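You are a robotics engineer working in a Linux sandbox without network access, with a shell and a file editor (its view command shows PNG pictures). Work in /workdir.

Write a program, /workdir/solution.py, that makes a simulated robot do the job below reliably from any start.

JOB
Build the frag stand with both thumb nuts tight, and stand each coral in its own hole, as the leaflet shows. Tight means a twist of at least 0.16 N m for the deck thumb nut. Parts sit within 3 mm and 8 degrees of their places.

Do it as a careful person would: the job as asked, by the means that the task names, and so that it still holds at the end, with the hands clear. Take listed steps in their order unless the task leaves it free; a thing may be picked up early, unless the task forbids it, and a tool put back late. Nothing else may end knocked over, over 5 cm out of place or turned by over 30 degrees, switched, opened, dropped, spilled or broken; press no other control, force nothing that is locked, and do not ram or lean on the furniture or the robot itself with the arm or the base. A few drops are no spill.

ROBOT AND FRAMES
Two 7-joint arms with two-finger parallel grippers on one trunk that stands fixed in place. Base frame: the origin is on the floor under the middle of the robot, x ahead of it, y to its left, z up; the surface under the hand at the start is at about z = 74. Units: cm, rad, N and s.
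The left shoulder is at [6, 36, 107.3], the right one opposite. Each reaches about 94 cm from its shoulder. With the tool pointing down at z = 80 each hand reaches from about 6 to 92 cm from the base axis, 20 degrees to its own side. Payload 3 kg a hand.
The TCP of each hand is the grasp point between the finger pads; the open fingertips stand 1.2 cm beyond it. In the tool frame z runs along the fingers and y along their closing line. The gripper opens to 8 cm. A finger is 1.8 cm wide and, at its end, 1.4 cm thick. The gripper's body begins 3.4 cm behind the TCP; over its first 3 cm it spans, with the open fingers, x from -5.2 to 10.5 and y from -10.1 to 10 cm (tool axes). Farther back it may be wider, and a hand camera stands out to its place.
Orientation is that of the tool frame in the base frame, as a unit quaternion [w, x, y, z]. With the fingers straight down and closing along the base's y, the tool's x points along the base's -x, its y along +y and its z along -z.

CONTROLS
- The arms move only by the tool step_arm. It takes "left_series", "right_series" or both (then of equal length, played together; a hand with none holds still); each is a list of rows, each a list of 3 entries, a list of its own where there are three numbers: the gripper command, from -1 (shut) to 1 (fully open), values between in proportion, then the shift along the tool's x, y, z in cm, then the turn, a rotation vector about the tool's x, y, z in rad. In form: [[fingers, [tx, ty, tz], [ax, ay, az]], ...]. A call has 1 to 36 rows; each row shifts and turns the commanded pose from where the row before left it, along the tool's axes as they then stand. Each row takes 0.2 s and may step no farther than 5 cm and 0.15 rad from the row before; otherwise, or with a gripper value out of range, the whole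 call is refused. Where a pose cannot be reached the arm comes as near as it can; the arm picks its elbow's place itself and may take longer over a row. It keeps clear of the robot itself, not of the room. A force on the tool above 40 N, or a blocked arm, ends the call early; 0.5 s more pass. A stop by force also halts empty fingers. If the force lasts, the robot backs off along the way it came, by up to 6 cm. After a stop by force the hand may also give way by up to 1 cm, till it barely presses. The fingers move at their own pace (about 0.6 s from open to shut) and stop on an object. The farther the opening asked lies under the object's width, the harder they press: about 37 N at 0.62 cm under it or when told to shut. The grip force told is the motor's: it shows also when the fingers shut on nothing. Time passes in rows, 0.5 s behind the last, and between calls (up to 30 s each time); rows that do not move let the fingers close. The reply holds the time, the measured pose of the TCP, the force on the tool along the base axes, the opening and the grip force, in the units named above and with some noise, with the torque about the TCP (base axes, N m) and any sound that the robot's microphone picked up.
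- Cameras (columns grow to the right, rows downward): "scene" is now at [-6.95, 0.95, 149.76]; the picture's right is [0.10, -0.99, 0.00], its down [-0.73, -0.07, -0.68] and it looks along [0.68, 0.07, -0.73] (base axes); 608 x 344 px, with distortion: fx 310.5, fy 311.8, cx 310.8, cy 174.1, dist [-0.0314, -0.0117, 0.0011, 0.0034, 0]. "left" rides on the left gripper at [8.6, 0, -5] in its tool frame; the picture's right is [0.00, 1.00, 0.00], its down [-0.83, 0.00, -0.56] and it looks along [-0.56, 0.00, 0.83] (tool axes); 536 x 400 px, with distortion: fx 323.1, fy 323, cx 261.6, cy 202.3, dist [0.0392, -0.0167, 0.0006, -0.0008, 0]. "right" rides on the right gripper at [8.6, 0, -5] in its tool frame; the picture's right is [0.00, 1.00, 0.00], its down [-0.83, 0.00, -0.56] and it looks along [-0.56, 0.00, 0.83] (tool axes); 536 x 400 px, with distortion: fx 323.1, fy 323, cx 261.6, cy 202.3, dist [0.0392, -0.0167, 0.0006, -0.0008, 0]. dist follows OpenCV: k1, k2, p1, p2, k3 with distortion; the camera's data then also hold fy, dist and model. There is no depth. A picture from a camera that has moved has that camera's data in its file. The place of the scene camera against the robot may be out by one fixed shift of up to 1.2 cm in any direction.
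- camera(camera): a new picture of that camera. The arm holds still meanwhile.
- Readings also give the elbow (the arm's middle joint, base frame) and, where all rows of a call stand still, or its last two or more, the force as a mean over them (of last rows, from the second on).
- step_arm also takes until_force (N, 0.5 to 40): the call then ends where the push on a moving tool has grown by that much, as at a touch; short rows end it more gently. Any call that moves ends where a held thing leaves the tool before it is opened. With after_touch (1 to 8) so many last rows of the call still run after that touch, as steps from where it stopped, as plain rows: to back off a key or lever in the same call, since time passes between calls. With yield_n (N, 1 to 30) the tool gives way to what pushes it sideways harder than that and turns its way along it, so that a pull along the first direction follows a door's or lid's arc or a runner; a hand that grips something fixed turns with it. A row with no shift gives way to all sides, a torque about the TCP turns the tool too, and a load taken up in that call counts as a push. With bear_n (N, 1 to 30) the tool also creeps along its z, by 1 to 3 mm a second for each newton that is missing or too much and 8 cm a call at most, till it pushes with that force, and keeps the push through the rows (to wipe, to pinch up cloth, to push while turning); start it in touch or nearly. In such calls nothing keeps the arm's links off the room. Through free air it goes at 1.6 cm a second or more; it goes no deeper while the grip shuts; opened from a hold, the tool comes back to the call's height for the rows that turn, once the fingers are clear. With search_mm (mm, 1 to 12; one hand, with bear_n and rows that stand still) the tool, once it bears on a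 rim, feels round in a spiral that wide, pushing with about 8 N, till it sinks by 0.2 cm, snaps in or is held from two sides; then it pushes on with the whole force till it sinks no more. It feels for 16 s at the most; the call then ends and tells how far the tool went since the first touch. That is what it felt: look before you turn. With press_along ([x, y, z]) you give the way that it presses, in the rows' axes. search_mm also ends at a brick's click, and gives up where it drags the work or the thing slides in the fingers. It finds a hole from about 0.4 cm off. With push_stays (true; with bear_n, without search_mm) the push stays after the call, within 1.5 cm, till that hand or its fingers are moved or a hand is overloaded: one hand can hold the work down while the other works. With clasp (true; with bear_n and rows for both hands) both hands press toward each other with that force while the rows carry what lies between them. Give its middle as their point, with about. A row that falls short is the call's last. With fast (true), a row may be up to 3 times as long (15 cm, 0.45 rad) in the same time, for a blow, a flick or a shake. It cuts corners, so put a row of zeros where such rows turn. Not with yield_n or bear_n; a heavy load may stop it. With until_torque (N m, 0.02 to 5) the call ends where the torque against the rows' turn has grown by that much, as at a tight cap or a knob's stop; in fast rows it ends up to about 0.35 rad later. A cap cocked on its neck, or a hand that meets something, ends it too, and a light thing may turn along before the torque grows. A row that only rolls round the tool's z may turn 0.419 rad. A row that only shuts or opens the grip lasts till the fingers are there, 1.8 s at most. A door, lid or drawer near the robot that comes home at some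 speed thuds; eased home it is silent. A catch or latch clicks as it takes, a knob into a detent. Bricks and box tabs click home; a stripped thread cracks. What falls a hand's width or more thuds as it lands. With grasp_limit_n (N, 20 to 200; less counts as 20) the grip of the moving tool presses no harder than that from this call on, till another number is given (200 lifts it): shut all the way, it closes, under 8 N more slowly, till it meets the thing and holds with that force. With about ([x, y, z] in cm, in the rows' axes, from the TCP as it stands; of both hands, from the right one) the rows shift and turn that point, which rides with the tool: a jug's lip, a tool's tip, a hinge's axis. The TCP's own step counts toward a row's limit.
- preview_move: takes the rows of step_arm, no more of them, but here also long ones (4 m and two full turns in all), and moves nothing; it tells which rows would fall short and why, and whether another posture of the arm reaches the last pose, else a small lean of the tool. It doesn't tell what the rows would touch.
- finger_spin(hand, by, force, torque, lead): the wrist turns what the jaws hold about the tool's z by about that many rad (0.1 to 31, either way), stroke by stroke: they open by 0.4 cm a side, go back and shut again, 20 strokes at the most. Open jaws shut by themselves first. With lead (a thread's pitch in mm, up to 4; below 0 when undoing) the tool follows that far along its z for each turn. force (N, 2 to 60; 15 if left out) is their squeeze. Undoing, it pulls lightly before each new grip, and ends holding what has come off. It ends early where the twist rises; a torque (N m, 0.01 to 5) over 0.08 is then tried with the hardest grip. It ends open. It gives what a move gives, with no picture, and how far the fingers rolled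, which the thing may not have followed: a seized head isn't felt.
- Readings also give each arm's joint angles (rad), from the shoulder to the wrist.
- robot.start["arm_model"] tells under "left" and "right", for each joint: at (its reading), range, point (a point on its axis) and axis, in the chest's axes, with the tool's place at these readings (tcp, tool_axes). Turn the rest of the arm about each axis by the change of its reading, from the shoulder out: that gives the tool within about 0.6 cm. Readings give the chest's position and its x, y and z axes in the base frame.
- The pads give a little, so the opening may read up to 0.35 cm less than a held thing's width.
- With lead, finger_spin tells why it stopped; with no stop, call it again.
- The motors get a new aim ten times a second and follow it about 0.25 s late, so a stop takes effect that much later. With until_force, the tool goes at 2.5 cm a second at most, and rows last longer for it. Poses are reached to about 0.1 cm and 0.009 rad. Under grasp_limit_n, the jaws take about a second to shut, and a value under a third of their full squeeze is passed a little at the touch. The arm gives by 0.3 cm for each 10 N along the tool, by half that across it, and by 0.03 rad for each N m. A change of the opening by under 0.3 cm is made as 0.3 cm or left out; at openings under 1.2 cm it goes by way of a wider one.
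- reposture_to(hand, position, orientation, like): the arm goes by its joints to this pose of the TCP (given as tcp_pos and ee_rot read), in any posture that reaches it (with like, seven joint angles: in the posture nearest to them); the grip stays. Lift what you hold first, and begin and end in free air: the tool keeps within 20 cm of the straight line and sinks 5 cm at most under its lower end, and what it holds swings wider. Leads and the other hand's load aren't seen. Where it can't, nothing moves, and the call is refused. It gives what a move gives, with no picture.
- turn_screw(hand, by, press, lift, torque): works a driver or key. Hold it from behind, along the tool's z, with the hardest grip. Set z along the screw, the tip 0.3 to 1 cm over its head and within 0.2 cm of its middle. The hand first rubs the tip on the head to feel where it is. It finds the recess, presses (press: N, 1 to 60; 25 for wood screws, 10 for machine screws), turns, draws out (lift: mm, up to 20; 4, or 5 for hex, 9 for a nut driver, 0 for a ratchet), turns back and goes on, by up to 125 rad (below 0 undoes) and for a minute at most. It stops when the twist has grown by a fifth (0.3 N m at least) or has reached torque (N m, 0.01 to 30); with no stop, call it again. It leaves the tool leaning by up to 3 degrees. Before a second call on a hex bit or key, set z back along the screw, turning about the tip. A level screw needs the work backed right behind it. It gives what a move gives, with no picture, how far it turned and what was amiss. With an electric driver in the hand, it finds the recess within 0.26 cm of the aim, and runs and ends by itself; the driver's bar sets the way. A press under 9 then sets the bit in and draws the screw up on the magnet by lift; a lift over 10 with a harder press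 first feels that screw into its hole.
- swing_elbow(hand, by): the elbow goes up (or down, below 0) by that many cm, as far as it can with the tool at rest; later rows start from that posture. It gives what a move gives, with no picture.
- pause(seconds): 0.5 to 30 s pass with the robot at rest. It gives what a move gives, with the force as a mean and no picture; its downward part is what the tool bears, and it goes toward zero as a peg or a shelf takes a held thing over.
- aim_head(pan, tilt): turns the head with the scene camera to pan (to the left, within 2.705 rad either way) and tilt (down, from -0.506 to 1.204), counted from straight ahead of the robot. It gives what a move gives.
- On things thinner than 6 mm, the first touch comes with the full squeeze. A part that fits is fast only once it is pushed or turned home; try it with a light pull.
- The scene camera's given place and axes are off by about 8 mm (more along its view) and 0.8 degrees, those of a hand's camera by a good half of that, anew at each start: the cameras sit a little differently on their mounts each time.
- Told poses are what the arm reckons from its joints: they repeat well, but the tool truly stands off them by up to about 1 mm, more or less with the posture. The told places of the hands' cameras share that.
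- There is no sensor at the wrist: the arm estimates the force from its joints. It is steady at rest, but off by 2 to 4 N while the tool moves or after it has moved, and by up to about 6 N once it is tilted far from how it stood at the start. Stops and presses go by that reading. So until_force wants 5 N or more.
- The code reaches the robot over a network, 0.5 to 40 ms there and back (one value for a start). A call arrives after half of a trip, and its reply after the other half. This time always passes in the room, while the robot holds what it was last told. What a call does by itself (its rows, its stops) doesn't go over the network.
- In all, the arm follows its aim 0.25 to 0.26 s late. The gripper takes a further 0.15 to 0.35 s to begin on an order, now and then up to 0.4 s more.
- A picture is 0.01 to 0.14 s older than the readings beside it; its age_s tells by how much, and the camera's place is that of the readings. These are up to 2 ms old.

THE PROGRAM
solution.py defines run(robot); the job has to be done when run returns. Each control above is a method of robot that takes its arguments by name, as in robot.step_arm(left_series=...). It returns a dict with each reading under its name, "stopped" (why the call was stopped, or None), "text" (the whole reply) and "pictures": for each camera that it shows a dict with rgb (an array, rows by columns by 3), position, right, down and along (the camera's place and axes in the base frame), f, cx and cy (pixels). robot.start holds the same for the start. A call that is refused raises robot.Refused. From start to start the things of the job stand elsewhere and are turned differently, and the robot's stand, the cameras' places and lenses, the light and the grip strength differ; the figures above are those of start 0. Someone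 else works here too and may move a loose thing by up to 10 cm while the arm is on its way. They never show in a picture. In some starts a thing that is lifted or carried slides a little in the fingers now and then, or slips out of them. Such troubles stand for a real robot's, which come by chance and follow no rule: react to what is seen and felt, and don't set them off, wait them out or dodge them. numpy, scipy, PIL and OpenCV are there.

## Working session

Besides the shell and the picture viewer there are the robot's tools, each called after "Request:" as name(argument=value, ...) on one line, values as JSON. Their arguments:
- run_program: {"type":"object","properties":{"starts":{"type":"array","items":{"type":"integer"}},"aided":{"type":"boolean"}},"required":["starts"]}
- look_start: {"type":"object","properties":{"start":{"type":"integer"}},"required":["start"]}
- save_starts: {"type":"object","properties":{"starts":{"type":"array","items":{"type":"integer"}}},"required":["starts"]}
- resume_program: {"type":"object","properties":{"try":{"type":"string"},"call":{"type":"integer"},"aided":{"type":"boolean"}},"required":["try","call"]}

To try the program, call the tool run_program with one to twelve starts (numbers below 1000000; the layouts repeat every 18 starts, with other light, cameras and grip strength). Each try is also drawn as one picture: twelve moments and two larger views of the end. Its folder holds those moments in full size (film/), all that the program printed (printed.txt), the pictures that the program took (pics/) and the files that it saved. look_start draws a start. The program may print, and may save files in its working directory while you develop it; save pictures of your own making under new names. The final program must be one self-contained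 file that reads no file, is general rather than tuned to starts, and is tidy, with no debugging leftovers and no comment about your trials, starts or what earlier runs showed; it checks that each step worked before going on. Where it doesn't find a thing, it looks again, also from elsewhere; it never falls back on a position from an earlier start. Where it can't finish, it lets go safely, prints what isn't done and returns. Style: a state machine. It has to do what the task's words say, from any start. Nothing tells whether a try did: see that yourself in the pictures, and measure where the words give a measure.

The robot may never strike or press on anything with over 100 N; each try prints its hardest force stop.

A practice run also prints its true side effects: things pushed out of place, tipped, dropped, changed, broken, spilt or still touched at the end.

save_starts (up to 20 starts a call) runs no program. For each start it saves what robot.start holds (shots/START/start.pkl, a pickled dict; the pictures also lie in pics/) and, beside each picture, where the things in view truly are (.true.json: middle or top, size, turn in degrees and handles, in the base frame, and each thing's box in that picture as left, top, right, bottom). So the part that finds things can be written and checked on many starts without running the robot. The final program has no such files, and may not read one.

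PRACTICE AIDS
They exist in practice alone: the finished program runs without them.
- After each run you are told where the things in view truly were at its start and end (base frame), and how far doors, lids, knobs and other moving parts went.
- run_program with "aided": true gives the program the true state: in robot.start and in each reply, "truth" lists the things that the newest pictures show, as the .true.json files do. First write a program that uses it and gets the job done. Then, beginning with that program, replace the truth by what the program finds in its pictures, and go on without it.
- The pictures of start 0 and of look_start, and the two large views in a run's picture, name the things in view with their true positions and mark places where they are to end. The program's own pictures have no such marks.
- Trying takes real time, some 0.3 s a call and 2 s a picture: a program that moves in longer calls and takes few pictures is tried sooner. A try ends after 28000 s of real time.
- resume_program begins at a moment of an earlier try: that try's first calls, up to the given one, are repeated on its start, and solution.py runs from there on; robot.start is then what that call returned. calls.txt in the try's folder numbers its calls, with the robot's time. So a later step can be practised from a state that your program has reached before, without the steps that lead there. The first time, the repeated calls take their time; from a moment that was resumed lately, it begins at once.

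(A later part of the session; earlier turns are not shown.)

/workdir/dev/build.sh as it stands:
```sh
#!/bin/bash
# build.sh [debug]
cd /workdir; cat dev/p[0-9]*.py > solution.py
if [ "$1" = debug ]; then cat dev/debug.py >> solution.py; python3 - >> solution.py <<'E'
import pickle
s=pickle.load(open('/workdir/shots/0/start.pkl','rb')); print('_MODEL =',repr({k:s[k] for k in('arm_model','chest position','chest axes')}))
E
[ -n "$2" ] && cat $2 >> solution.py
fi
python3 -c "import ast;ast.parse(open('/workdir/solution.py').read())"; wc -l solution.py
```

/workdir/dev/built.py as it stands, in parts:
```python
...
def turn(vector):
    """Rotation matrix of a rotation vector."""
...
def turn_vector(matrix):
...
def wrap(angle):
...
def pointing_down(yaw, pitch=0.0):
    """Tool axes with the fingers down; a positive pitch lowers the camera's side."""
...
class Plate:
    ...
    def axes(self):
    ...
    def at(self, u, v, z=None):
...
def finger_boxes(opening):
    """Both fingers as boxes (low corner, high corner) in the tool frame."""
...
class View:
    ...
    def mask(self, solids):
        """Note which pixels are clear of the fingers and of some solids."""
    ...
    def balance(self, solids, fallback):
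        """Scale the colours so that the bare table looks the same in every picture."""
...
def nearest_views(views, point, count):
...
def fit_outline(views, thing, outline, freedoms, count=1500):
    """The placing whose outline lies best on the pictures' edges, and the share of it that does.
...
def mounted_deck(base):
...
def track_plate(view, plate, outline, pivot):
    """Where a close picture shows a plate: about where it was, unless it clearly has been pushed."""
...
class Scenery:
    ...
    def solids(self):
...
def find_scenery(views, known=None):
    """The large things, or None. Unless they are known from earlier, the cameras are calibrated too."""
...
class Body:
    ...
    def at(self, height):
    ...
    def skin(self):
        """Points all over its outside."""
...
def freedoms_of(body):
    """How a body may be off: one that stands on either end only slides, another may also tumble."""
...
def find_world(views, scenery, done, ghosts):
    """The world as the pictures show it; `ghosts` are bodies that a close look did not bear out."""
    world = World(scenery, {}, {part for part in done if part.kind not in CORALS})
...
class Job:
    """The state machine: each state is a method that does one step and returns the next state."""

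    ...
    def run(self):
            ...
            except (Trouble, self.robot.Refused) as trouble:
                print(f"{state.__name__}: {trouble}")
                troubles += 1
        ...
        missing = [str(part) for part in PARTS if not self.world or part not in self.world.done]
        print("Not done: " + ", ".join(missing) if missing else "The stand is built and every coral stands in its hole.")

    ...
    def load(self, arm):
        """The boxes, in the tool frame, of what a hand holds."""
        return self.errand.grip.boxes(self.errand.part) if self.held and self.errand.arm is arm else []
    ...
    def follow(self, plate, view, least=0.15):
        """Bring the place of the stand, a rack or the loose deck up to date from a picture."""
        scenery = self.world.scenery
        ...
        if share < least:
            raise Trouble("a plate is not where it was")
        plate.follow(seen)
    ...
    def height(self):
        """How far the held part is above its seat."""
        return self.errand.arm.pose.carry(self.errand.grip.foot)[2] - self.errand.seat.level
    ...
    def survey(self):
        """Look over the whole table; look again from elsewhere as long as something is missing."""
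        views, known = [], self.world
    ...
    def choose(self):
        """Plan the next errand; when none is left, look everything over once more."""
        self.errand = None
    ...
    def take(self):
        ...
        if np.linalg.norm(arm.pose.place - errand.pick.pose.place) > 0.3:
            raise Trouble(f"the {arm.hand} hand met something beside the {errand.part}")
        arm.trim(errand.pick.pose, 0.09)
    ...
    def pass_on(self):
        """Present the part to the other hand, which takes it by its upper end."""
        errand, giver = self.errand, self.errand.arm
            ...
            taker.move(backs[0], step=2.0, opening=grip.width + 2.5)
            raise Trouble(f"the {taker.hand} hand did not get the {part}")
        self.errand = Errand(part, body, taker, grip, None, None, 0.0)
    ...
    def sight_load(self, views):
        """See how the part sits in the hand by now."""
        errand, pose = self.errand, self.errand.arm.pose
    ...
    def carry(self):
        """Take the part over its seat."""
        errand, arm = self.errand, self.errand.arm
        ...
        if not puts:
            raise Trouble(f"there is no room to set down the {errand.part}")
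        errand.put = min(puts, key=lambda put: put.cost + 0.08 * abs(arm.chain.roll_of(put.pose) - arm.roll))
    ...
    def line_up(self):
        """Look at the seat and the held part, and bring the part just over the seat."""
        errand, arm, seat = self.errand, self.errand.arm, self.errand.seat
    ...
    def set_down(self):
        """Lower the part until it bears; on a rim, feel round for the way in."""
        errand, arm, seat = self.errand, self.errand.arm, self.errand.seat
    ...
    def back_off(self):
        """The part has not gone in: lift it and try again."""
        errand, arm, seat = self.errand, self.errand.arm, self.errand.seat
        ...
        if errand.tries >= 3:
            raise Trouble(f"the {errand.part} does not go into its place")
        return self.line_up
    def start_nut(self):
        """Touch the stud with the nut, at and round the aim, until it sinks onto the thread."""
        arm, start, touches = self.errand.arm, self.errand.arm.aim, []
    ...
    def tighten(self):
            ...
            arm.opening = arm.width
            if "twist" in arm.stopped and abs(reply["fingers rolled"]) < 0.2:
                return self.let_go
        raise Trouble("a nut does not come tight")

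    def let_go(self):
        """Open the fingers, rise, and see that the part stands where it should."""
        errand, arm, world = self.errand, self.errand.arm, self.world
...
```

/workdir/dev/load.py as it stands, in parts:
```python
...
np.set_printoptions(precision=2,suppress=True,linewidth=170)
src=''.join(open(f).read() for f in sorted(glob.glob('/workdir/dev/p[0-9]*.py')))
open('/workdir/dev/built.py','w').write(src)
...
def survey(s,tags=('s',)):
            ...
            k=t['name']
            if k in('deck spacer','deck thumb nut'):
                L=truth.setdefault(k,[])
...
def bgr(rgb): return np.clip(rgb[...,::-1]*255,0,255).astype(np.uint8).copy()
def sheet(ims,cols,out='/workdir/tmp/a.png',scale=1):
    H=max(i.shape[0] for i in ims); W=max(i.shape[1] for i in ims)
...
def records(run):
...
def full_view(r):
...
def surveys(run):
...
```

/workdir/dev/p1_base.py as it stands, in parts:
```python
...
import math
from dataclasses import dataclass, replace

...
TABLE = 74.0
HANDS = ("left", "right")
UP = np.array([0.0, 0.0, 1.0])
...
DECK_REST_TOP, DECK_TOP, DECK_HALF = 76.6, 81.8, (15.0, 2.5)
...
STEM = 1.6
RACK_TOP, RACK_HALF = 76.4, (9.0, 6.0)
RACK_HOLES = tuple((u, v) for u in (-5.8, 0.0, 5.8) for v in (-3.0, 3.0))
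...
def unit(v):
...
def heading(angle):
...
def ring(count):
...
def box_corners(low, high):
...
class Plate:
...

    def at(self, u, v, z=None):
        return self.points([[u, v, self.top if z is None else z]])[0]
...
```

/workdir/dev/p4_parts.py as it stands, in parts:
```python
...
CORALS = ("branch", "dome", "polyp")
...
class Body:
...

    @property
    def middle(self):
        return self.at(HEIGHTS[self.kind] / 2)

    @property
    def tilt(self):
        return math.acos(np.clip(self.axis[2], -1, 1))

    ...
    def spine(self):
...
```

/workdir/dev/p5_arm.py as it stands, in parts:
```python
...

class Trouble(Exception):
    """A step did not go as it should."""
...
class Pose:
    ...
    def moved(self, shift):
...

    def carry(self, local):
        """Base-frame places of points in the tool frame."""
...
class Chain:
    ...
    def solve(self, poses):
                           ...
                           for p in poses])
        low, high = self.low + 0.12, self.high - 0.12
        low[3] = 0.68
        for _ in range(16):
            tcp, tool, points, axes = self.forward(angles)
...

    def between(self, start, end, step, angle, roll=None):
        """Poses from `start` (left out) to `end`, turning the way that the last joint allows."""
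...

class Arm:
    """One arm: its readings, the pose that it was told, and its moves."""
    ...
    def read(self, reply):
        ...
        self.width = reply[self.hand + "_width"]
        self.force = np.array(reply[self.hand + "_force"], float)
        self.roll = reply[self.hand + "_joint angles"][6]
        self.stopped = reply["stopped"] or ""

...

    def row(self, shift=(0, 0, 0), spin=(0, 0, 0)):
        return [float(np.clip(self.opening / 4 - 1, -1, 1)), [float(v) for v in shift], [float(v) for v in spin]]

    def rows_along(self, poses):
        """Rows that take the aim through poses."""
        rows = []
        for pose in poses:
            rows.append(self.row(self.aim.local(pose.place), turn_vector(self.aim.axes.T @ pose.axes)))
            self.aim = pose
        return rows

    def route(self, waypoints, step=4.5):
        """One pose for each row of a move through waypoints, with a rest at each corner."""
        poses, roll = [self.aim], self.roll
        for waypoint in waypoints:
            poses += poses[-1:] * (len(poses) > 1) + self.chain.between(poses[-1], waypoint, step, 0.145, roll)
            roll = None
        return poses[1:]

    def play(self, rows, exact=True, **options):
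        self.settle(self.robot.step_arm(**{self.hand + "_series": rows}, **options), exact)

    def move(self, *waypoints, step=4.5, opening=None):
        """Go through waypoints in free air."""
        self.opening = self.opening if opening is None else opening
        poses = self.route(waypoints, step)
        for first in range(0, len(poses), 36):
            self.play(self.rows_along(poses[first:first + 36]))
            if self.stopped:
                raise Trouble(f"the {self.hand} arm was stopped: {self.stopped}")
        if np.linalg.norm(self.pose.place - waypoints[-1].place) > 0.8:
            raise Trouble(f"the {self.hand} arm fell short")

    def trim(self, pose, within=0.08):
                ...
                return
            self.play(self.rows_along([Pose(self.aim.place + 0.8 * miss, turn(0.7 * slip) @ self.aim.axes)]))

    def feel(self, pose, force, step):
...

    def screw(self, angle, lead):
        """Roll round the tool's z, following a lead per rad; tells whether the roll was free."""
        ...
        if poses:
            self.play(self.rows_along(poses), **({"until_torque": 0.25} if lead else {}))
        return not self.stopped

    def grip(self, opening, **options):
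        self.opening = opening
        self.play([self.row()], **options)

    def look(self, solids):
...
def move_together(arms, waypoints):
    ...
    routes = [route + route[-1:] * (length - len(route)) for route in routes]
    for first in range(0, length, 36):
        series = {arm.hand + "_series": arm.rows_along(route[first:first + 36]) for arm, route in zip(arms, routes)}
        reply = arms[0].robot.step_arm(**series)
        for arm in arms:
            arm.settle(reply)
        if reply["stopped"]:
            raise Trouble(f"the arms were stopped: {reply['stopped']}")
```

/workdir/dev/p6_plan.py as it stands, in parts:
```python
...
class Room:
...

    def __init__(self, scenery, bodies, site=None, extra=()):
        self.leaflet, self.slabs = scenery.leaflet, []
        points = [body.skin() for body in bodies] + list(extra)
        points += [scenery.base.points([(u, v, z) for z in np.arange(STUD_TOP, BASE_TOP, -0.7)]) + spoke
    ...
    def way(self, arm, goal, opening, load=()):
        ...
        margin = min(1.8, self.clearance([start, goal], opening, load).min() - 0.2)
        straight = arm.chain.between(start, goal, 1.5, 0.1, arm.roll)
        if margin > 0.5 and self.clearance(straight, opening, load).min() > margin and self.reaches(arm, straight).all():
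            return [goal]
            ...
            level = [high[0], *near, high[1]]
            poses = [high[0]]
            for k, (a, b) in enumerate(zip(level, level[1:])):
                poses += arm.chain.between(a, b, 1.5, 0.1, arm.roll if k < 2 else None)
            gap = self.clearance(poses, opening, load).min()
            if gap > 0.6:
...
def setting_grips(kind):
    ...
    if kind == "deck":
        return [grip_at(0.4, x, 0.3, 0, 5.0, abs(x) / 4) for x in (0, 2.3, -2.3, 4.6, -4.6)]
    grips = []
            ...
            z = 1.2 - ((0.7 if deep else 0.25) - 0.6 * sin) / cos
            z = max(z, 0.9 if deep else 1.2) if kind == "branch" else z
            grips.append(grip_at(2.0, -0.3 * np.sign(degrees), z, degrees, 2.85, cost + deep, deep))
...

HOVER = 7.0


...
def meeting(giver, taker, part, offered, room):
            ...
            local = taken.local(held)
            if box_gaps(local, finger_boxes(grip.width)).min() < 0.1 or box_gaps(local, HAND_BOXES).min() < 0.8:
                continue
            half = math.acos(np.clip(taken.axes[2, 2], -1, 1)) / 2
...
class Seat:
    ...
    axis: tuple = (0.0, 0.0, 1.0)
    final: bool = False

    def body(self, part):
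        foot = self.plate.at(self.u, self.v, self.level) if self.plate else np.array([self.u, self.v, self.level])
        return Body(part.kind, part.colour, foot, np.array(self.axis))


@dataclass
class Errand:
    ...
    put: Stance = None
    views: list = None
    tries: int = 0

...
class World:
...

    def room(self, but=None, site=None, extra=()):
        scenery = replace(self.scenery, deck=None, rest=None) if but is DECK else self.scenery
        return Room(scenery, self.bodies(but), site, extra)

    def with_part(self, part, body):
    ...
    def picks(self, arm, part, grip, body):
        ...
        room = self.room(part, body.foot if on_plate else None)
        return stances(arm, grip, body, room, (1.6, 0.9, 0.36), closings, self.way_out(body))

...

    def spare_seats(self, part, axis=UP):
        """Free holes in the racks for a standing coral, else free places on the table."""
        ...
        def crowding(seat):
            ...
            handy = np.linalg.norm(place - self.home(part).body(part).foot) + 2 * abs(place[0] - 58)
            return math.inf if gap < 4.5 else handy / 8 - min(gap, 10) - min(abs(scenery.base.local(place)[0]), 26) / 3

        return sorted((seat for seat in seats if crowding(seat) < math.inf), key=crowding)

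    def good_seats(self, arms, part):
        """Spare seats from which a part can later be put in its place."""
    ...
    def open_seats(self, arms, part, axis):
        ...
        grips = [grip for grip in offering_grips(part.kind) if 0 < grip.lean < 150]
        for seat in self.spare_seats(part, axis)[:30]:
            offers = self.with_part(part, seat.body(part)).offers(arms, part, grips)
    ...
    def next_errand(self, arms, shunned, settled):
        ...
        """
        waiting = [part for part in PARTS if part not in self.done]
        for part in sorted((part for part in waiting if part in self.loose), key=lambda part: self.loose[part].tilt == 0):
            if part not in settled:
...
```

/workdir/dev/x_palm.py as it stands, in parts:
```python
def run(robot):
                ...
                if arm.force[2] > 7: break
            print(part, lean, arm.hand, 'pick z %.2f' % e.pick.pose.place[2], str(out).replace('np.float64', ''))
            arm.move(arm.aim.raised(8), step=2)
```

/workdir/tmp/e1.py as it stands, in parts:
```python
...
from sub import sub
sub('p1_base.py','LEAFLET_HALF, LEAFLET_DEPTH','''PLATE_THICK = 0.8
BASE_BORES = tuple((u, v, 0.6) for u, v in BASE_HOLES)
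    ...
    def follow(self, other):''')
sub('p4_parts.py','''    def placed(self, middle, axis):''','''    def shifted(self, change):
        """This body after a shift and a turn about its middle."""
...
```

```bash
cd /workdir && cp -r dev tmp/dev_bak2 && cat > tmp/e2.py <<'E'
import sys; sys.path.insert(0,'/workdir/tmp')
from sub import sub
f='p5_arm.py'
sub(f,'''        low, high = self.low + 0.12, self.high - 0.12
        low[3] = 0.68
''','''        low, high = self.low + [0.12, 0.12, 0.12, 0.58, 0.12, 0.12, 0.3], self.high - [*[0.12] * 6, 0.3]
''')
s=open('/workdir/dev/'+f).read()
a=s.index('    def between(self'); b=s.index('class Arm:')
s=s[:a]+'''    def legs(self, stops, roll, step, angle):
        """The poses along each leg of a way, turning as the last joint allows; it begins at `roll`."""
        legs, yaw0 = [], self.yaw_of(stops[0], roll)
        for start, end in zip(stops, stops[1:]):
            lean0, lean1, yaw1 = start.lean_and_yaw()[0], end.lean_and_yaw()[0], self.yaw_of(end)
            if abs(wrap(yaw1 - yaw0)) + abs(self.bearing(end.place) - self.bearing(start.place)) < 0.25:
                yaw1 = yaw0 + wrap(yaw1 - yaw0)
            count = max(1, math.ceil(np.linalg.norm(end.place - start.place) / step),
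                        math.ceil((np.linalg.norm(lean1 - lean0) + abs(yaw1 - yaw0)) / angle))
            legs.append([Pose(start.place + t * (end.place - start.place),
                              turn(lean0 + t * (lean1 - lean0)) @ pointing_down(yaw0 + t * (yaw1 - yaw0)))
                         for t in np.arange(1, count + 1) / count])
            yaw0 = yaw1
        return legs


'''+s[b:]
open('/workdir/dev/'+f,'w').write(s)
sub(f,'''        self.force = np.array(reply[self.hand + "_force"], float)
        self.roll = reply[self.hand + "_joint angles"][6]
''','''        self.twist = reply[self.hand + "_ft_torque"][2]
        self.joints = reply[self.hand + "_joint angles"]
        self.roll = self.joints[6]
''')
sub(f,'''    def rows_along(self, poses):
        """Rows that take the aim through poses."""
        rows = []
        for pose in poses:
            rows.append(self.row(self.aim.local(pose.place), turn_vector(self.aim.axes.T @ pose.axes)))
            self.aim = pose
        return rows

    def route(self, waypoints, step=4.5):
        """One pose for each row of a move through waypoints, with a rest at each corner."""
        poses, roll = [self.aim], self.roll
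        for waypoint in waypoints:
            poses += poses[-1:] * (len(poses) > 1) + self.chain.between(poses[-1], waypoint, step, 0.145, roll)
            roll = None
        return poses[1:]

    def play(self, rows, exact=True, **options):
        self.settle(self.robot.step_arm(**{self.hand + "_series": rows}, **options), exact)

    def move(self, *waypoints, step=4.5, opening=None):
        """Go through waypoints in free air."""
        self.opening = self.opening if opening is None else opening
        poses = self.route(waypoints, step)
        for first in range(0, len(poses), 36):
            self.play(self.rows_along(poses[first:first + 36]))
            if self.stopped:
                raise Trouble(f"the {self.hand} arm was stopped: {self.stopped}")
        if np.linalg.norm(self.pose.place - waypoints[-1].place) > 0.8:
            raise Trouble(f"the {self.hand} arm fell short")
''','''    def series(self, poses):
        """The rows that lead from the aim through poses, under their name."""
        fingers = float(np.clip(self.opening / 4 - 1, -1, 1))
        return {self.hand + "_series": [[fingers, a.local(b.place).tolist(), turn_vector(a.axes.T @ b.axes).tolist()]
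                                        for a, b in zip([self.aim, *poses], poses)]}

    def route(self, waypoints, step=4.5):
        """One pose for each row of a move through waypoints, with a rest at each corner."""
        legs = self.chain.legs([self.aim, *waypoints], self.roll, step, 0.145)
        return [pose for leg in legs for pose in leg + leg[-1:]][:-1]

    def play(self, poses, exact=True, **options):
        reply = self.robot.step_arm(**self.series(poses), **options)
        self.aim = poses[-1]
        self.settle(reply, exact)

    def can_follow(self, waypoints):
        """Whether the arm, in its present posture, would get through waypoints."""
        poses = self.route(waypoints)
        poses = poses[::-math.ceil(len(poses) / MOST_ROWS)][::-1]
        return "every row is in reach" in self.robot.preview_move(**self.series(poses))["text"]

    def untwist(self):
        """In free air, bring the upper arm back to its plain posture."""
        if abs(self.joints[2]) > 0.3:
            x, y, z, w = Rotation.from_matrix(self.aim.axes).as_quat().tolist()
            plain = [-self.chain.side * self.chain.bearing(self.aim.place), -0.6, 0.0, 2.7, 0.0, 1.0, self.chain.roll_of(self.aim)]
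            self.settle(self.robot.reposture_to(hand=self.hand, position=self.aim.place.tolist(),
                                                orientation=[w, x, y, z], like=plain), exact=False)

    def move(self, *waypoints, step=4.5, opening=None):
        """Go through waypoints in free air."""
        self.opening = self.opening if opening is None else opening
        poses = self.route(waypoints, step)
        for first in range(0, len(poses), MOST_ROWS):
            batch = poses[first:first + MOST_ROWS]
            self.play(batch)
            if self.stopped or np.linalg.norm(self.pose.place - batch[-1].place) > 0.8:
                raise Trouble(f"the {self.hand} arm did not get there: {self.stopped or 'out of reach'}")
''')
sub(f,'''    def row(self, shift=(0, 0, 0), spin=(0, 0, 0)):
        return [float(np.clip(self.opening / 4 - 1, -1, 1)), [float(v) for v in shift], [float(v) for v in spin]]

''','')
sub(f,'''            self.play(self.rows_along([Pose(self.aim.place + 0.8 * miss, turn(0.7 * slip) @ self.aim.axes)]))
''','''            self.play([Pose(self.aim.place + 0.8 * miss, turn(0.7 * slip) @ self.aim.axes)])
''')
sub(f,'''        for first in range(0, len(poses), 36):
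            self.play(self.rows_along(poses[first:first + 36]), until_force=force)
''','''        for first in range(0, len(poses), MOST_ROWS):
            self.play(poses[first:first + MOST_ROWS], until_force=force)
''')
sub(f,'''            self.play(self.rows_along(poses), **({"until_torque": 0.25} if lead else {}))
        return not self.stopped

    def grip(self, opening, **options):
        self.opening = opening
        self.play([self.row()], **options)
''','''            self.play(poses, **({"until_torque": 0.25} if lead else {}))
        return not self.stopped

    def bear(self, force, **options):
        """Press straight down."""
        self.play([self.aim] * 4, exact=False, bear_n=force, press_along=(-self.pose.axes[2]).tolist(), **options)

    def grip(self, opening):
        self.opening = opening
        self.play([self.aim])
''')
sub(f,'''    for first in range(0, length, 36):
        series = {arm.hand + "_series": arm.rows_along(route[first:first + 36]) for arm, route in zip(arms, routes)}
        reply = arms[0].robot.step_arm(**series)
        for arm in arms:
            arm.settle(reply)
''','''    for first in range(0, length, MOST_ROWS):
        batches = [route[first:first + MOST_ROWS] for route in routes]
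        reply = arms[0].robot.step_arm(**arms[0].series(batches[0]), **arms[1].series(batches[1]))
        for arm, batch in zip(arms, batches):
            arm.aim = batch[-1]
            arm.settle(reply)
''')
sub(f,'''class Trouble(Exception):''','''MOST_ROWS = 36


class Trouble(Exception):''')

f='p6_plan.py'
sub(f,'''        straight = arm.chain.between(start, goal, 1.5, 0.1, arm.roll)
''','''        straight = arm.chain.legs([start, goal], arm.roll, 1.5, 0.1)[0]
''')
sub(f,'''            poses = [high[0]]
            for k, (a, b) in enumerate(zip(level, level[1:])):
                poses += arm.chain.between(a, b, 1.5, 0.1, arm.roll if k < 2 else None)
''','''            poses = sum(arm.chain.legs(level, arm.roll, 1.5, 0.1), high[:1])
''')
sub(f,'''        return [grip_at(0.4, x, 0.3, 0, 5.0, abs(x) / 4) for x in (0, 2.3, -2.3, 4.6, -4.6)]''',
'''        return [grip_at(0.4, x, z, 0, 5.0, abs(x) / 4 + z - 0.3) for z in (0.3, 1.0) for x in (0, 2.3, -2.3, 4.6, -4.6)]''')
sub(f,'''max(z, 0.9 if deep else 1.2)''','''max(z, 0.9 if deep else 1.09)''')
sub(f,'''            if box_gaps(local, finger_boxes(grip.width)).min() < 0.1 or box_gaps(local, HAND_BOXES).min() < 0.8:
''','''            fingers = finger_boxes(grip.width) + finger_boxes(grip.width + SLACK)
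            if box_gaps(local, fingers).min() < 0.1 or box_gaps(local, HAND_BOXES).min() < 0.8:
''')
sub(f,'''HOVER = 7.0
''','''HOVER, SLACK = 7.0, 1.6
''')
sub(f,'''(1.6, 0.9, 0.36)''','''(SLACK, 0.9, 0.36)''')
sub(f,'''            return math.inf if gap < 4.5 else handy / 8 - min(gap, 10) - min(abs(scenery.base.local(place)[0]), 26) / 3
''','''            return math.inf if gap < 4.5 else handy / 8 - 1.5 * min(gap, 10) - min(abs(scenery.base.local(place)[0]), 26) / 3
''')
sub(f,'''    def room(self, but=None, site=None, extra=()):
        scenery = replace(self.scenery, deck=None, rest=None) if but is DECK else self.scenery
        return Room(scenery, self.bodies(but), site, extra)
''','''    def knows(self, part):
        return part in self.done or part in self.loose or part is DECK and self.scenery.deck is not None

    def waiting(self):
        return [part for part in PARTS if part not in self.done]

    def single_out(self, views, part):
        """Mask in pictures the other things that have a part's colour."""
        for view in views:
            view.mask([body.skin() for body in self.bodies(part) if body.colour == part.colour])

    def room(self, but=None, site=None):
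        scenery = replace(self.scenery, deck=None, rest=None) if but is DECK else self.scenery
        return Room(scenery, self.bodies(but), site)
''')
sub(f,'''    def __init__(self, scenery, bodies, site=None, extra=()):''','''    def __init__(self, scenery, bodies, site=None):''')
sub(f,'''        points = [body.skin() for body in bodies] + list(extra)''','''        points = [body.skin() for body in bodies]''')
sub(f,'''        waiting = [part for part in PARTS if part not in self.done]
        for part in sorted''','''        waiting = self.waiting()
        for part in sorted''')
E
python3 tmp/e2.py && cat > tmp/t50.py <<'E'
import sys; sys.path.insert(0,'/workdir/dev')
from load import *
def share(views,body):
    b,s=fit_outline(nearest_views(views,body.at(4),5),body,body_outline,0.05*freedoms_of(body),300); return round(s,2),round(np.linalg.norm(b.foot-body.foot),2)
for run in sys.argv[1:]:
    R=records(run); out=[]
    for k,r in enumerate(R):
        if r['part'] in (0,1) and r['state'] in('let_go','line_up'):
            v,w=full_view(r); p=PARTS[r['part']]; out.append((r['state'][:3],*share([v],w.home(p).body(p))))
    print(run,str(out).replace('np.float64',''))
    for k,views,w,truth in surveys(run)[:3]:
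        sc=find_scenery(views,w and w.scenery)
        if not sc: continue
        W=World(sc,{},set()); print('   survey',k,sc.mounted,[t['centre'][2] for t in truth.get('deck spacer',[])],str([share(views,W.home(p).body(p)) for p in PARTS[:2]]).replace('np.float64',''))
E
export OMP_NUM_THREADS=1 OPENBLAS_NUM_THREADS=1; (python3 tmp/t50.py 023_start72 024_start75 > tmp/o1 2>&1 & sleep 1.5; python3 tmp/t50.py 024_start84 024_start85 024_start87 > tmp/o2 2>&1; wait); cat tmp/o1 tmp/o2
```

```text
023_start72 [('lin', (0.07), (0.18)), ('lin', (-0.0), (0.08)), ('let', (0.41), (0.12)), ('lin', (-0.02), (0.04)), ('lin', (-0.01), (0.04)), ('let', (0.39), (0.07))]
   survey 0 False [76.0, 76.0] [((-0.04), (0.04)), ((-0.09), (0.01))]
   survey 26 False [79.0, 76.0] [((0.27), (0.09)), ((-0.08), (0.06))]
024_start75 [('lin', (-0.03), (0.1)), ('lin', (0.01), (0.13)), ('let', (0.35), (0.05)), ('lin', (0.01), (0.1)), ('lin', (0.01), (0.11)), ('let', (0.44), (0.08))]
   survey 0 False [76.0, 76.0] [((0.01), (0.03)), ((-0.03), (0.02))]
   survey 39 True [79.0, 79.0] [((0.06), (0.02)), ((0.01), (0.04))]
   survey 60 True [79.0, 79.0] [((0.06), (0.05)), ((0.02), (0.02))]
024_start84 [('lin', (0.02), (0.11)), ('lin', (0.03), (0.15)), ('let', (0.43), (0.08)), ('lin', (0.06), (0.13)), ('lin', (0.01), (0.11)), ('let', (0.3), (0.08))]
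   survey 0 False [76.0, 76.0] [((-0.01), (0.05)), ((-0.03), (0.06))]
   survey 114 True [79.0, 79.0] [((0.09), (0.06)), ((0.01), (0.02))]
024_start85 [('lin', (-0.02), (0.17)), ('lin', (-0.02), (0.14)), ('let', (0.25), (0.19)), ('lin', (0.08), (0.06)), ('lin', (0.05), (0.04)), ('let', (0.42), (0.06))]
   survey 0 False [76.0, 76.0] [((-0.04), (0.07)), ((-0.02), (0.09))]
   survey 87 True [79.0, 79.0] [((0.03), (0.0)), ((0.09), (0.02))]
   survey 171 True [79.0, 79.0] [((0.02), (0.02)), ((0.09), (0.04))]
024_start87 [('lin', (-0.0), (0.19)), ('lin', (-0.02), (0.11)), ('let', (0.35), (0.08)), ('lin', (-0.01), (0.11)), ('lin', (-0.0), (0.12)), ('let', (0.24), (0.03))]
   survey 0 False [76.0, 76.0] [((0.02), (0.06)), ((0.0), (0.1))]
   survey 41 False [76.0, 76.0] [((0.02), (0.08)), ((0.04), (0.08))]
   survey 79 True [79.0, 79.0] [((0.05), (0.04)), ((0.05), (0.09))]
```

```bash
cd /workdir && cat > dev/p7_job.py <<'E'
# ---------------------------------------------------------------- finding everything

def both_sides(*poses):
    return [(pose_at(x, y, z, yaw, pitch), pose_at(x, -y, z, -yaw, pitch)) for x, y, z, yaw, pitch in poses]


# Each tour is a list of poses for the left and the right hand; later tours look from elsewhere.
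TOURS = (
    both_sides((44, 40, 108, 0, -0.3), (42, 17, 103, -0.4, -0.2), (56, 22, 102, -1.2, -0.1),
               (73, 22, 104, -1.0, -0.2), (70, 46, 112, 0.25, -0.25), (56, 30, 103, 1.1, -0.1))
    + [(pose_at(66, 4, 106, 0, -0.35), pose_at(52, -48, 108, -0.5, -0.3)),
       (pose_at(52, 48, 108, 0.5, -0.3), pose_at(50, -2, 106, 0, -0.35))],
    both_sides((36, 46, 100, 0, -0.2), (36, 20, 98, -0.7, -0.3), (50, 20, 98, -1.5, 0.0), (66, 21, 104, -1.5, -0.3),
               (76, 34, 106, -0.5, -0.5), (64, 48, 100, 1.3, -0.2), (48, 48, 100, 1.5, -0.2)),
    both_sides((40, 30, 118, 0, -0.5), (50, 24, 116, -0.5, -0.7), (66, 36, 116, 0, -0.7), (56, 50, 116, 0.9, -0.6)))
PARKED = dict(zip(HANDS, both_sides((38, 50, 108, 0, 0))[0]))


def is_home(views, part, world):
    """Whether the pictures show a coral or a spacer standing in its place."""
    body = world.home(part).body(part)
    views = nearest_views(views, body.middle, 5)
    if part.kind == "spacer":
        return fit_outline(views, body, body_outline, 0.05 * freedoms_of(body), 300)[1] > 0.16
    world.single_out(views, part)
    seen, score = refine(views, body, world.scenery)
    return score > 0.55 and np.linalg.norm(seen.foot - body.foot) < 0.45


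def find_world(views, scenery, done, ghosts):
    """The world as the pictures show it; `ghosts` are bodies that a close look did not bear out."""
    world = World(scenery, {}, {part for part in done if part.kind not in CORALS})
    if scenery.mounted:
        world.done |= set(PARTS[:PARTS.index(DECK) + 1])
    due = CORALS if scenery.mounted else ("spacer",)
    expected = replace(world, done=world.done | done)
    world.done |= {part for part in world.waiting() if part.kind in due and is_home(views, part, expected)}
    for colour in (*HUES, "black"):
        parts = [part for part in world.waiting() if part.colour == colour]
        others = [body for body in world.bodies() + ghosts if colour in (body.colour, "black")]
        found = find_bodies(views, colour, [part.kind for part in parts], scenery, others) if parts else []
        for kind in {part.kind for part in parts}:
            bodies = [body for body in found if body.kind == kind]
            orders = itertools.permutations(part for part in parts if part.kind == kind)
            world.loose.update(min((list(zip(order, bodies)) for order in orders), key=lambda pairs: sum(
                body.gap(scenery.base.at(part.u, part.v)) for part, body in pairs)))
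    return world


# ---------------------------------------------------------------- the job

MOST_TROUBLES = 30
TIGHT, PITCH = 0.25, 0.1
FREE_TURN, STROKE = 5.3 * math.tau, 5.2


class Job:
    """The state machine: each state is a method that does one step and returns the next state."""

    def __init__(self, robot):
        self.robot = robot
        self.arms = [Arm(robot, hand) for hand in HANDS]
        self.world = self.errand = None
        self.surveyed = self.held = False
        self.shunned, self.settled, self.ghosts = collections.defaultdict(list), set(), []
        self.turned, self.sightings = collections.Counter(), 0

    def run(self):
        state, troubles = self.survey, 0
        while state and troubles < MOST_TROUBLES + 3:
            try:
                state = state()
            except (Trouble, self.robot.Refused) as trouble:
                print(f"{state.__name__}: {trouble}")
                troubles += 1
                state = self.recover if troubles < MOST_TROUBLES else self.finish
        missing = ", ".join(map(str, self.world.waiting() if self.world else PARTS))
        print(f"Not done: {missing}." if missing else "The stand is built and every coral stands in its hole.")

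    # ------------------------------------------------------------ moving and looking

    def other(self, arm):
        return self.arms[1 - self.arms.index(arm)]

    def load(self, arm):
        """The boxes, in the tool frame, of what a hand holds."""
        return self.errand.grip.boxes(self.errand.part) if self.held and self.errand.arm is arm else []

    def travel(self, arm, goal, opening=None):
        """Go by a free way to a pose; an arm that has got twisted is set right first."""
        opening, load, room = arm.opening if opening is None else opening, self.load(arm), self.world.room()
        width = arm.width if load else max(opening, arm.width)
        way = room.way(arm, goal, width, load)
        arm.parked = False
        if not load and abs(arm.joints[2]) > 1.0 or not arm.can_follow(way):
            arm.move(*room.way(arm, PARKED[arm.hand], width, load))
            arm.untwist()
            way = room.way(arm, goal, width, load)
            if not arm.can_follow(way):
                raise Trouble(f"the {arm.hand} arm cannot follow its way")
        arm.move(*way, opening=opening)

    def park(self, arm):
        if not arm.parked:
            self.travel(arm, PARKED[arm.hand])
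            arm.parked = True

    def tour(self, poses):
        """Pictures from both hands along a tour."""
        for arm in self.arms if self.world else ():
            self.park(arm)
            arm.untwist()
        for arm in self.arms:
            arm.opening, arm.parked = 8.0, False
        views = []
        for pair in poses:
            move_together(self.arms, [[pose] for pose in pair])
            views += [arm.look(self.world.scenery.solids() if self.world else []) for arm in self.arms]
        return views

    def rack_views(self):
        """Close pictures of the racks, which sharpen the cameras' calibration."""
        views, room = [], self.world.room()
        for rack, yaw in itertools.product(self.world.scenery.racks, (-0.9, 0.9)):
            arm, pose = self.arms[int(rack.y < 0)], pose_at(rack.x, rack.y, 87.0, yaw).moved(-1.5 * heading(yaw))
            if room.reaches(arm, [pose])[0] and room.clearance([pose], 8.0)[0] > 2:
                self.park(self.other(arm))
                self.travel(arm, pose)
                views.append(self.look(arm))
        return views

    def look(self, arm):
        """A picture from a hand, with the small parts and the hand's load masked."""
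        things = [body.skin() for body in self.world.bodies()]
        for box in self.load(arm):
            part, grip = self.errand.part, self.errand.grip
            things.append(arm.pose.carry(box_corners(*box)) if part is DECK else grip.body(part, arm.pose).skin())
        view = arm.look(self.world.scenery.solids() + things)
        view.mask(things)
        return view

    def follow(self, plate, view, pivot):
        """Bring the place of the stand, a rack or the loose deck up to date from a picture."""
        scenery = self.world.scenery
        outline = {scenery.base: stand_outline if scenery.mounted else base_outline, scenery.deck: deck_outline}
        seen, share = track_plate(view, plate, outline.get(plate, rack_outline), pivot)
        if share < 0.28:
            raise Trouble("a plate is not where it was")
        plate.follow(seen)
        if scenery.mounted:
            scenery.deck.follow(mounted_deck(scenery.base))

    def sight_part(self):
        """Look at the errand's part once more and aim the grip at it; tells whether the plan still holds."""
        errand, world, part = self.errand, self.world, self.errand.part
        errand.views.append(self.look(errand.arm))
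        closing = errand.pick.pose.axes[:, 1]
        if part is DECK:
            self.follow(world.scenery.deck, errand.views[-1], errand.pick.pose.place)
            body, closing = world.body(DECK), world.scenery.deck.crosswise(closing)
        else:
            world.single_out(errand.views, part)
            fits = [refine(errand.views, errand.body, world.scenery)]
            if fits[0][1] < (0.9 if part.kind == "nut" else 0.8):
                fits.append(locate(errand.views, part.kind, part.colour, fits[0][0].heart, world.scenery))
            body, score = fits[-1] if fits[-1][1] > fits[0][1] + 0.04 else fits[0]
            if score < 0.55:
                self.ghosts += [errand.body] if score < 0.3 else []
                raise Trouble(f"the {part} is not where it was")
            world.loose[part] = body
        shift = np.linalg.norm(body.spine() - errand.body.spine(), axis=1).max()
        errand.body, errand.pick.pose = body, errand.grip.pose(body, closing)
        return shift < 0.7

    def sight_load(self, views):
        """See how the part sits in the hand by now."""
        errand, pose = self.errand, self.errand.arm.pose
        body, share = sight_held(views, errand.grip.body(errand.part, pose), pose.place, pose.axes)
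        if share < 0.2:
            raise Trouble(f"the {errand.part} cannot be made out in the hand")
        errand.grip = errand.grip.as_seen(body, pose)

    def holds_well(self):
        return abs(self.errand.arm.width - self.errand.grip.width) < 0.35

    def check_hold(self):
        if not self.holds_well():
            raise Trouble(f"the {self.errand.arm.hand} hand does not hold the {self.errand.part} as it should")

    def height(self):
        """How far the held part is above its seat."""
        return self.errand.arm.pose.carry(self.errand.grip.foot)[2] - self.errand.seat.level

    # ------------------------------------------------------------ states: finding and taking

    def survey(self):
        """Look over the whole table; look again from elsewhere as long as something is missing."""
        views, known = [], self.world
        for poses in TOURS:
            views += self.tour(poses)
            scenery = find_scenery(views, known and known.scenery)
            if scenery and not self.world:
                self.world = World(scenery, {}, set())
                views += self.rack_views()
                scenery = find_scenery(views)
            if scenery:
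                for view in views:
                    view.balance(scenery.solids(), view.gain)
                self.world = find_world(views, scenery, known.done if known else set(), self.ghosts)
                if all(map(self.world.knows, PARTS)):
                    break
                self.ghosts = []
        if not scenery:
            print("survey: the base or the deck cannot be found")
            return self.finish
        self.settled = {part for part in self.settled if part in known.loose and part in self.world.loose
                        and np.linalg.norm(known.loose[part].middle - self.world.loose[part].middle) < 0.7}
        self.surveyed = True
        return self.choose

    def choose(self):
        """Plan the next errand; when none is left, look everything over once more."""
        self.errand, waiting = None, self.world.waiting()
        if waiting and self.world.knows(waiting[0]):
            self.errand = self.world.next_errand(self.arms, self.shunned, self.settled)
        if self.errand:
            self.surveyed = False
            return self.approach
        if waiting and self.surveyed:
            print(f"choose: the {waiting[0]} cannot be found or got at")
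        return self.finish if self.surveyed else self.survey

    def approach(self):
        """Go over the part and look at it closely; at one that lies, from its sides as well."""
        errand, arm, room = self.errand, self.errand.arm, self.world.room()
        self.sightings += 1
        if self.sightings % 4 == 0:
            raise Trouble(f"the {errand.part} looks different each time")
        self.park(self.other(arm))
        hover = errand.pick.pose.raised(HOVER)
        for side in () if errand.body.plumb else (5.0, -5.0):
            pose = hover.moved(side * unit(hover.axes[:, 1] * [1, 1, 0])).raised(2.0)
            if room.reaches(arm, [pose])[0] and room.clearance([pose], errand.pick.opening)[0] > 1.5:
                self.travel(arm, pose, errand.pick.opening)
                errand.views.append(self.look(arm))
        self.travel(arm, hover, errand.pick.opening)
        return self.take if self.sight_part() else self.choose

    def take(self):
        """Come down round the part and shut the fingers."""
        errand, arm, world = self.errand, self.errand.arm, self.world
        if not arm.feel(errand.pick.pose.raised(2.2), 10.0, 1.0):
            raise Trouble(f"the {arm.hand} hand met something over the {errand.part}")
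        if not self.sight_part():
            arm.move(arm.aim.raised(HOVER - 2.2))
            return self.choose
        arm.move(errand.pick.pose.raised(1.5))
        arm.trim(errand.pick.pose.raised(1.5))
        arm.feel(arm.aim.raised(-1.5), 8.0, 0.4)
        if np.linalg.norm(arm.pose.place - errand.pick.pose.place) > 0.3:
            raise Trouble(f"the {arm.hand} hand met something beside the {errand.part}")
        arm.trim(errand.pick.pose, 0.09)
        errand.grip, self.sightings = errand.grip.as_taken(errand.body, arm.pose), 0
        arm.grip(0.0)
        self.check_hold()
        world.loose.pop(errand.part, None)
        home = world.home(errand.part)
        if errand.part.kind == "nut" and errand.body.tilt == 0 and errand.body.gap(home.body(errand.part).foot) < 0.6:
            errand.seat = home
            return self.run_down
        return self.lift

    def lift(self):
        """Draw the part out from under any edge, and up."""
        errand, arm = self.errand, self.errand.arm
        way_out, self.held = self.world.way_out(errand.body), True
        if errand.part is DECK:
            self.world.scenery.deck = None
        if way_out.any():
            arm.feel(arm.aim.moved(way_out + UP * 0.2), 10.0, 0.4)
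        arm.rise(HOVER)
        self.check_hold()
        return self.pass_on if errand.meeting else self.carry

    def pass_on(self):
        """Present the part to the other hand, which takes it by its upper end."""
        errand, giver = self.errand, self.errand.arm
        taker, part = self.other(giver), errand.part
        first, second, grip = errand.meeting
        self.travel(giver, first)
        self.check_hold()
        self.travel(taker, second.backed(2 * HOVER), grip.width + SLACK)
        taker.move(second.backed(HOVER), step=2.5)
        self.sight_load([self.look(giver), self.look(taker)])
        body = errand.grip.body(part, giver.pose)
        pose = grip.pose(body, second.axes[:, 1])
        if taker.feel(pose.backed(1.5), 8.0, 1.0):
            taker.trim(pose.backed(1.5))
            taker.feel(pose, 8.0, 0.4)
            taker.trim(pose, 0.09)
            grip = grip.as_taken(body, taker.pose)
            taker.grip(0.0)
        if abs(taker.width - grip.width) > 0.35:
            taker.grip(grip.width + SLACK)
            taker.move(second.backed(2 * HOVER), step=2.0)
            raise Trouble(f"the {taker.hand} hand did not get the {part}")
        self.errand = Errand(part, body, taker, grip, None, None, 0.0)
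        giver.grip(errand.grip.width + 1.0)
        giver.move(giver.aim.backed(HOVER), step=2.0)
        self.park(giver)
        return self.stow

    # ------------------------------------------------------------ states: setting down

    def stow(self):
        """Choose a spare place for the held part."""
        errand, world = self.errand, self.world
        seats = itertools.chain(world.good_seats(self.arms, errand.part), world.spare_seats(errand.part)[:30])
        errand.seat = next((seat for seat in seats if world.puts(errand.arm, errand.part, errand.grip, seat)), None)
        return self.carry if errand.seat and self.holds_well() else self.shed

    def carry(self):
        """Take the part over its seat."""
        errand, arm = self.errand, self.errand.arm
        puts = self.world.puts(arm, errand.part, errand.grip, errand.seat)
        if not puts:
            raise Trouble(f"there is no room to set down the {errand.part}")
        errand.put = min(puts, key=lambda put: put.cost + 0.08 * abs(arm.chain.roll_of(put.pose) - arm.roll))
        errand.tries = 0
        self.travel(arm, errand.put.pose.raised(errand.seat.depth + 5.0))
        self.check_hold()
        return self.line_up

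    def line_up(self):
        """Look at the seat and the held part, and bring the part just over the seat."""
        errand, arm, seat, part = self.errand, self.errand.arm, self.errand.seat, self.errand.part
        screwed = part.kind == "nut" and seat.final
        for height in (0.6,) if errand.tries else (2.2, 0.6):
            view, closing = self.look(arm), errand.put.pose.axes[:, 1]
            self.sight_load([view])
            if seat.plate and seat.plate is not self.world.scenery.rest:
                self.follow(seat.plate, view, seat.body(part).foot)
            if screwed and abs(errand.grip.lean) > 5:
                raise Trouble("the nut has turned in the fingers")
            grip = replace(errand.grip, axis=-UP) if screwed else errand.grip
            errand.put.pose = grip.pose(seat.body(part), seat.plate.crosswise(closing) if part is DECK else closing)
            goal = errand.put.pose.raised(seat.depth + height)
            if not arm.feel(goal, 10.0, 0.8):
                raise Trouble(f"the way down with the {part} was cut short: {arm.stopped}")
            self.check_hold()
        arm.trim(goal, 0.06)
        errand.tries += 1
        return self.start_nut if screwed else self.set_down

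    def set_down(self):
        """Lower the part until it bears; on a rim, feel round for the way in."""
        arm, depth = self.errand.arm, self.errand.seat.depth
        arm.lower(depth + 1.3, lambda: self.height() < depth + 0.2)
        self.check_hold()
        if self.height() > max(0.6, depth - 0.4):
            arm.bear(6, search_mm=4)
            self.check_hold()
        if 0.6 < self.height() < depth - 0.4:
            arm.bear(8, yield_n=3)
            self.check_hold()
        return self.let_go if self.height() < 0.6 else self.back_off

    def back_off(self):
        """The part has not gone in: lift it and try again."""
        errand, arm = self.errand, self.errand.arm
        arm.feel(arm.aim.raised(errand.seat.depth - self.height() + 2.2), 12.0, 0.5)
        self.check_hold()
        if errand.tries >= 3:
            raise Trouble(f"the {errand.part} does not go into its place")
        return self.line_up

    def let_go(self):
        """Open the fingers, rise, and see that the part stands where it should."""
        errand, arm, world = self.errand, self.errand.arm, self.world
        part, seat = errand.part, errand.seat
        if self.held:
            arm.grip(errand.put.opening)
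            self.held = False
        if seat.final:
            world.done.add(part)
        elif part is not DECK:
            world.loose[part] = seat.body(part)
        if part is DECK:
            world.scenery.deck = mounted_deck(seat.plate) if seat.final else replace(seat.plate, top=DECK_REST_TOP)
        self.settled = self.settled | {part} if seat.axis[2] == 1 else self.settled - {part}
        arm.rise(HOVER)
        if seat.final:
            view = self.look(arm)
            self.follow(seat.plate, view, seat.body(part).foot)
            if part.kind in CORALS and not is_home([view], part, world):
                raise Trouble(f"the {part} does not seem to stand in its hole")
        return self.choose

    # ------------------------------------------------------------ states: the nuts

    def start_nut(self):
        """Touch the stud with the nut, at and round the aim, until it sinks onto the thread."""
        arm, start, touches = self.errand.arm, self.errand.arm.aim, []
        offsets = [np.zeros(3), *(0.2 * ring(5)), *(0.38 * ring(7))]
        while offsets and len(touches) < 16:
            offset = offsets.pop(0)
            if touches:
                arm.move(arm.aim.raised(start.place[2] - arm.aim.place[2]), start.moved(offset), step=0.5)
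                arm.trim(start.moved(offset))
            arm.lower(1.7, lambda: self.height() < 0.6)
            self.check_hold()
            touches.append((self.height(), *offset))
            if self.height() < max(0.12, max(touches)[0] - 0.2):
                self.held, self.turned[self.errand.part] = False, 0.0
                return self.run_down
            if min(touches)[0] < self.height() - 0.2 and min(touches)[1:] != tuple(offset):
                offsets.insert(0, np.array(min(touches)[1:]))
        return self.back_off

    def run_down(self):
        """Turn the nut in long strokes for as long as it is sure to run free."""
        arm, nut = self.errand.arm, self.errand.part
        sweep = [Pose(arm.pose.place, turn(UP * angle) @ arm.pose.axes) for angle in np.arange(0, math.tau, 0.2)]
        stroke = STROKE if self.world.room(site=arm.pose.place - UP * 2).clearance(sweep, 3.2).min() > 0.4 else 1.2
        stops = 0
        while self.turned[nut] < FREE_TURN - 0.5 and stops < 2:
            roll = arm.roll
            arm.grip(0.0)
            self.check_hold()
            free = arm.screw(min(stroke, arm.chain.roll_left(roll) - 0.25, FREE_TURN - self.turned[nut]), PITCH / math.tau)
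            self.turned[nut] += abs(arm.roll - roll) + 0.01
            stops = 0 if free else stops + 1
            arm.grip(3.2)
            back = stroke if self.turned[nut] < FREE_TURN - 0.5 else stroke / 2
            arm.screw(-min(back, STROKE + 0.25 - arm.chain.roll_left(arm.roll)), 0.0)
        return self.tighten

    def tighten(self):
        """Spin the nut on until the twist rises, and test that it bears that twist."""
        arm, nut, stops = self.errand.arm, self.errand.part, 0
        for _ in range(8):
            arm.move(arm.aim.raised(max(0.0, NUT_TIGHT + 1.6 - arm.pose.place[2])))
            reply = self.robot.finger_spin(hand=arm.hand, by=8.0, force=22.0, lead=10 * PITCH, torque=TIGHT)
            arm.settle(reply, exact=False)
            arm.opening = arm.width
            self.turned[nut] += abs(reply["fingers rolled"])
            stops += "twist" in arm.stopped
            if self.turned[nut] > FREE_TURN and (self.bears_twist() or stops >= 3):
                return self.let_go
        raise Trouble("a nut does not come tight")

    def bears_twist(self):
        """Turn the nut on by a few degrees with the hardest grip; tells whether it stood firm."""
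        arm, idle, twists = self.errand.arm, [], []
        arm.screw(-max(0.2, 1.3 - arm.chain.roll_left(arm.roll)), 0.0)
        for _ in range(5):
            arm.screw(0.03, 0.0)
            idle.append(arm.twist)
        arm.grip(0.0)
        self.check_hold()
        while len(twists) < 4 or len(twists) < 12 and np.mean(twists[-3:]) < 0.2:
            arm.screw(0.03, 0.0)
            twists.append(arm.twist - np.mean(idle[1:]))
        arm.grip(3.6)
        return np.mean(twists[-3:]) >= 0.2

    # ------------------------------------------------------------ states: when something went wrong

    def recover(self):
        """Get the hand clear, and see what it still holds."""
        errand, reply = self.errand, self.robot.pause(seconds=1.0)
        for arm in self.arms:
            arm.settle(reply)
        if not errand:
            return self.survey
        arm = errand.arm
        self.shunned[errand.part].append((arm.hand, errand.grip.lean))
        self.held = self.held and arm.width > 0.5
        if not self.held and arm.opening < 0.5:
            arm.grip(max(arm.width + 0.9, 3.0))
        arm.feel(arm.aim.raised(np.clip(90 - arm.pose.place[2], 0.0, HOVER)), 12.0, 0.5)
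        if not self.held:
            self.errand = None
            return self.survey
        self.park(self.other(arm))
        return self.stow if self.holds_well() and errand.seat and errand.seat.final else self.shed

    def shed(self):
        """Lay the held part down on an open place of the table, however it sits in the hand."""
        errand, arm = self.errand, self.errand.arm
        errand.seat = None
        pose = self.world.open_pose(arm, errand.part, errand.grip)
        if pose:
            self.travel(arm, pose)
        self.lay_down()
        return self.survey

    def lay_down(self):
        arm = self.errand.arm
        arm.lower(arm.pose.place[2] - TABLE, lambda: False)
        arm.grip(min(8.0, max(arm.width + 1.0, 3.6)))
        self.held, self.errand = False, None
        arm.rise(HOVER)

    def finish(self):
        """Lay down anything held, and take the hands clear."""
        if self.held:
            self.lay_down()
        for arm in self.arms if self.world else ():
            self.park(arm)
        return None


def run(robot):
    Job(robot).run()
E
cat > tmp/e3.py <<'E'
import sys; sys.path.insert(0,'/workdir/tmp')
from sub import sub
sub('p1_base.py','''    def at(self, u, v, z=None):''','''    def crosswise(self, line):
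        """The direction across it that is nearer to a line."""
        return self.axes[:, 1] * math.copysign(1.0, self.axes[:, 1] @ line)

    def at(self, u, v, z=None):''')
sub('p1_base.py','from dataclasses import dataclass, replace','from dataclasses import dataclass, field, replace')
sub('p4_parts.py','''    @property
    def tilt(self):''','''    @property
    def heart(self):
        """The middle of its coloured piece."""
        return self.middle + self.axis * 1.2 * (self.kind in CORALS)

    @property
    def tilt(self):''')
f='p5_arm.py'
sub(f,'''    def carry(self, local):''','''    def backed(self, distance):
        return self.moved(-distance * self.axes[:, 2])

    def carry(self, local):''')
sub(f,'''    def screw(self, angle, lead):''','''    def rise(self, height):
        """Go straight up, gently at first."""
        top = self.aim.raised(height)
        if not self.feel(self.aim.raised(2.5), 12.0, 0.5):
            raise Trouble(f"the {self.hand} hand did not come up freely: {self.stopped}")
        self.move(top, step=2.5)

    def screw(self, angle, lead):''')
f='p6_plan.py'
sub(f,'''    final: bool = False

''','''    final: bool = False

    @property
    def depth(self):
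        return self.entry - self.level

''')
sub(f,'''    views: list = None
''','''    views: list = field(default_factory=list)
''')
s=open('/workdir/dev/'+f).read()
a=s.index('    def spare_seats(self'); b=s.index('    def good_seats(self')
s=s[:a]+'''    def ranked(self, part, seats):
        """The free ones of some spare seats, the roomy and handy ones first."""
        others = np.array([body.middle[:2] for body in self.bodies(part)] + [[0.0, 0.0]])

        def crowding(seat):
            place = seat.body(part).middle
            gap = np.linalg.norm(others - place[:2], axis=1).min()
            handy = np.linalg.norm(place - self.home(part).body(part).foot) + 2 * abs(place[0] - 58)
            aside = abs(self.scenery.base.local(place)[0])
            return math.inf if gap < 4.5 else handy / 8 - 1.5 * min(gap, 10) - min(aside, 26) / 3

        return sorted((seat for seat in seats if crowding(seat) < math.inf), key=crowding)

    def table_seats(self, part, axis):
        """Free places on the table, among the things that stand on it."""
        level = TABLE - (0.0 if part is DECK else Body(part.kind, part.colour, np.zeros(3), axis).skin()[:, 2].min())
        known = np.concatenate(self.scenery.solids() + [body.spine() for body in self.bodies(part)])
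        hull, room = cv2.convexHull(known[:, :2].astype(np.float32)), self.room(part)
        return self.ranked(part, [
            Seat(None, x, y, level, level, tuple(axis)) for x in range(44, 80, 3) for y in range(-48, 49, 3)
            if cv2.pointPolygonTest(hull, (x, y), True) > 2 and room.distance(np.array([x, y, TABLE + 2.5])) > 4.5])

    def spare_seats(self, part):
        """Where a part can stand for a while: a coral in a rack, the deck on its rest."""
        racks, rest = self.scenery.racks, self.scenery.rest
        if part is DECK:
            return [Seat(rest, 0.0, 0.0, rest.top, rest.top)]
        holes = [Seat(rack, u, v, RACK_TOP - STEM, RACK_TOP) for rack in racks for u, v in RACK_HOLES]
        return self.ranked(part, holes * (part.kind in CORALS)) or self.table_seats(part, UP)

    def open_pose(self, arm, part, grip):
        """A pose from which a hand, leaning as it does, can take its load straight down to the table; or None."""
        room, load = self.room(), grip.boxes(part)
        for seat in self.table_seats(part, UP)[:60]:
            for angle in np.arange(12) * math.tau / 12:
                pose = Pose(np.array([seat.u, seat.v, TABLE]), turn(UP * angle) @ arm.pose.axes)
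                lowest = min(pose.carry(box_corners(*box))[:, 2].min() for box in load + finger_boxes(arm.width))
                poses = [pose.raised(TABLE - lowest + z) for z in (1.0, 3.0, 5.0, HOVER)]
                if room.clearance(poses, arm.width + 1.5, load).min() > 1.5 and room.reaches(arm, poses).all():
                    return poses[-1]
        return None

'''+s[b:]
open('/workdir/dev/'+f,'w').write(s)
sub(f,'''self.spare_seats(part, axis)[:30]''','''self.table_seats(part, axis)[:30]''')
E
python3 tmp/e3.py; dev/build.sh
```

```text
2250 solution.py
```

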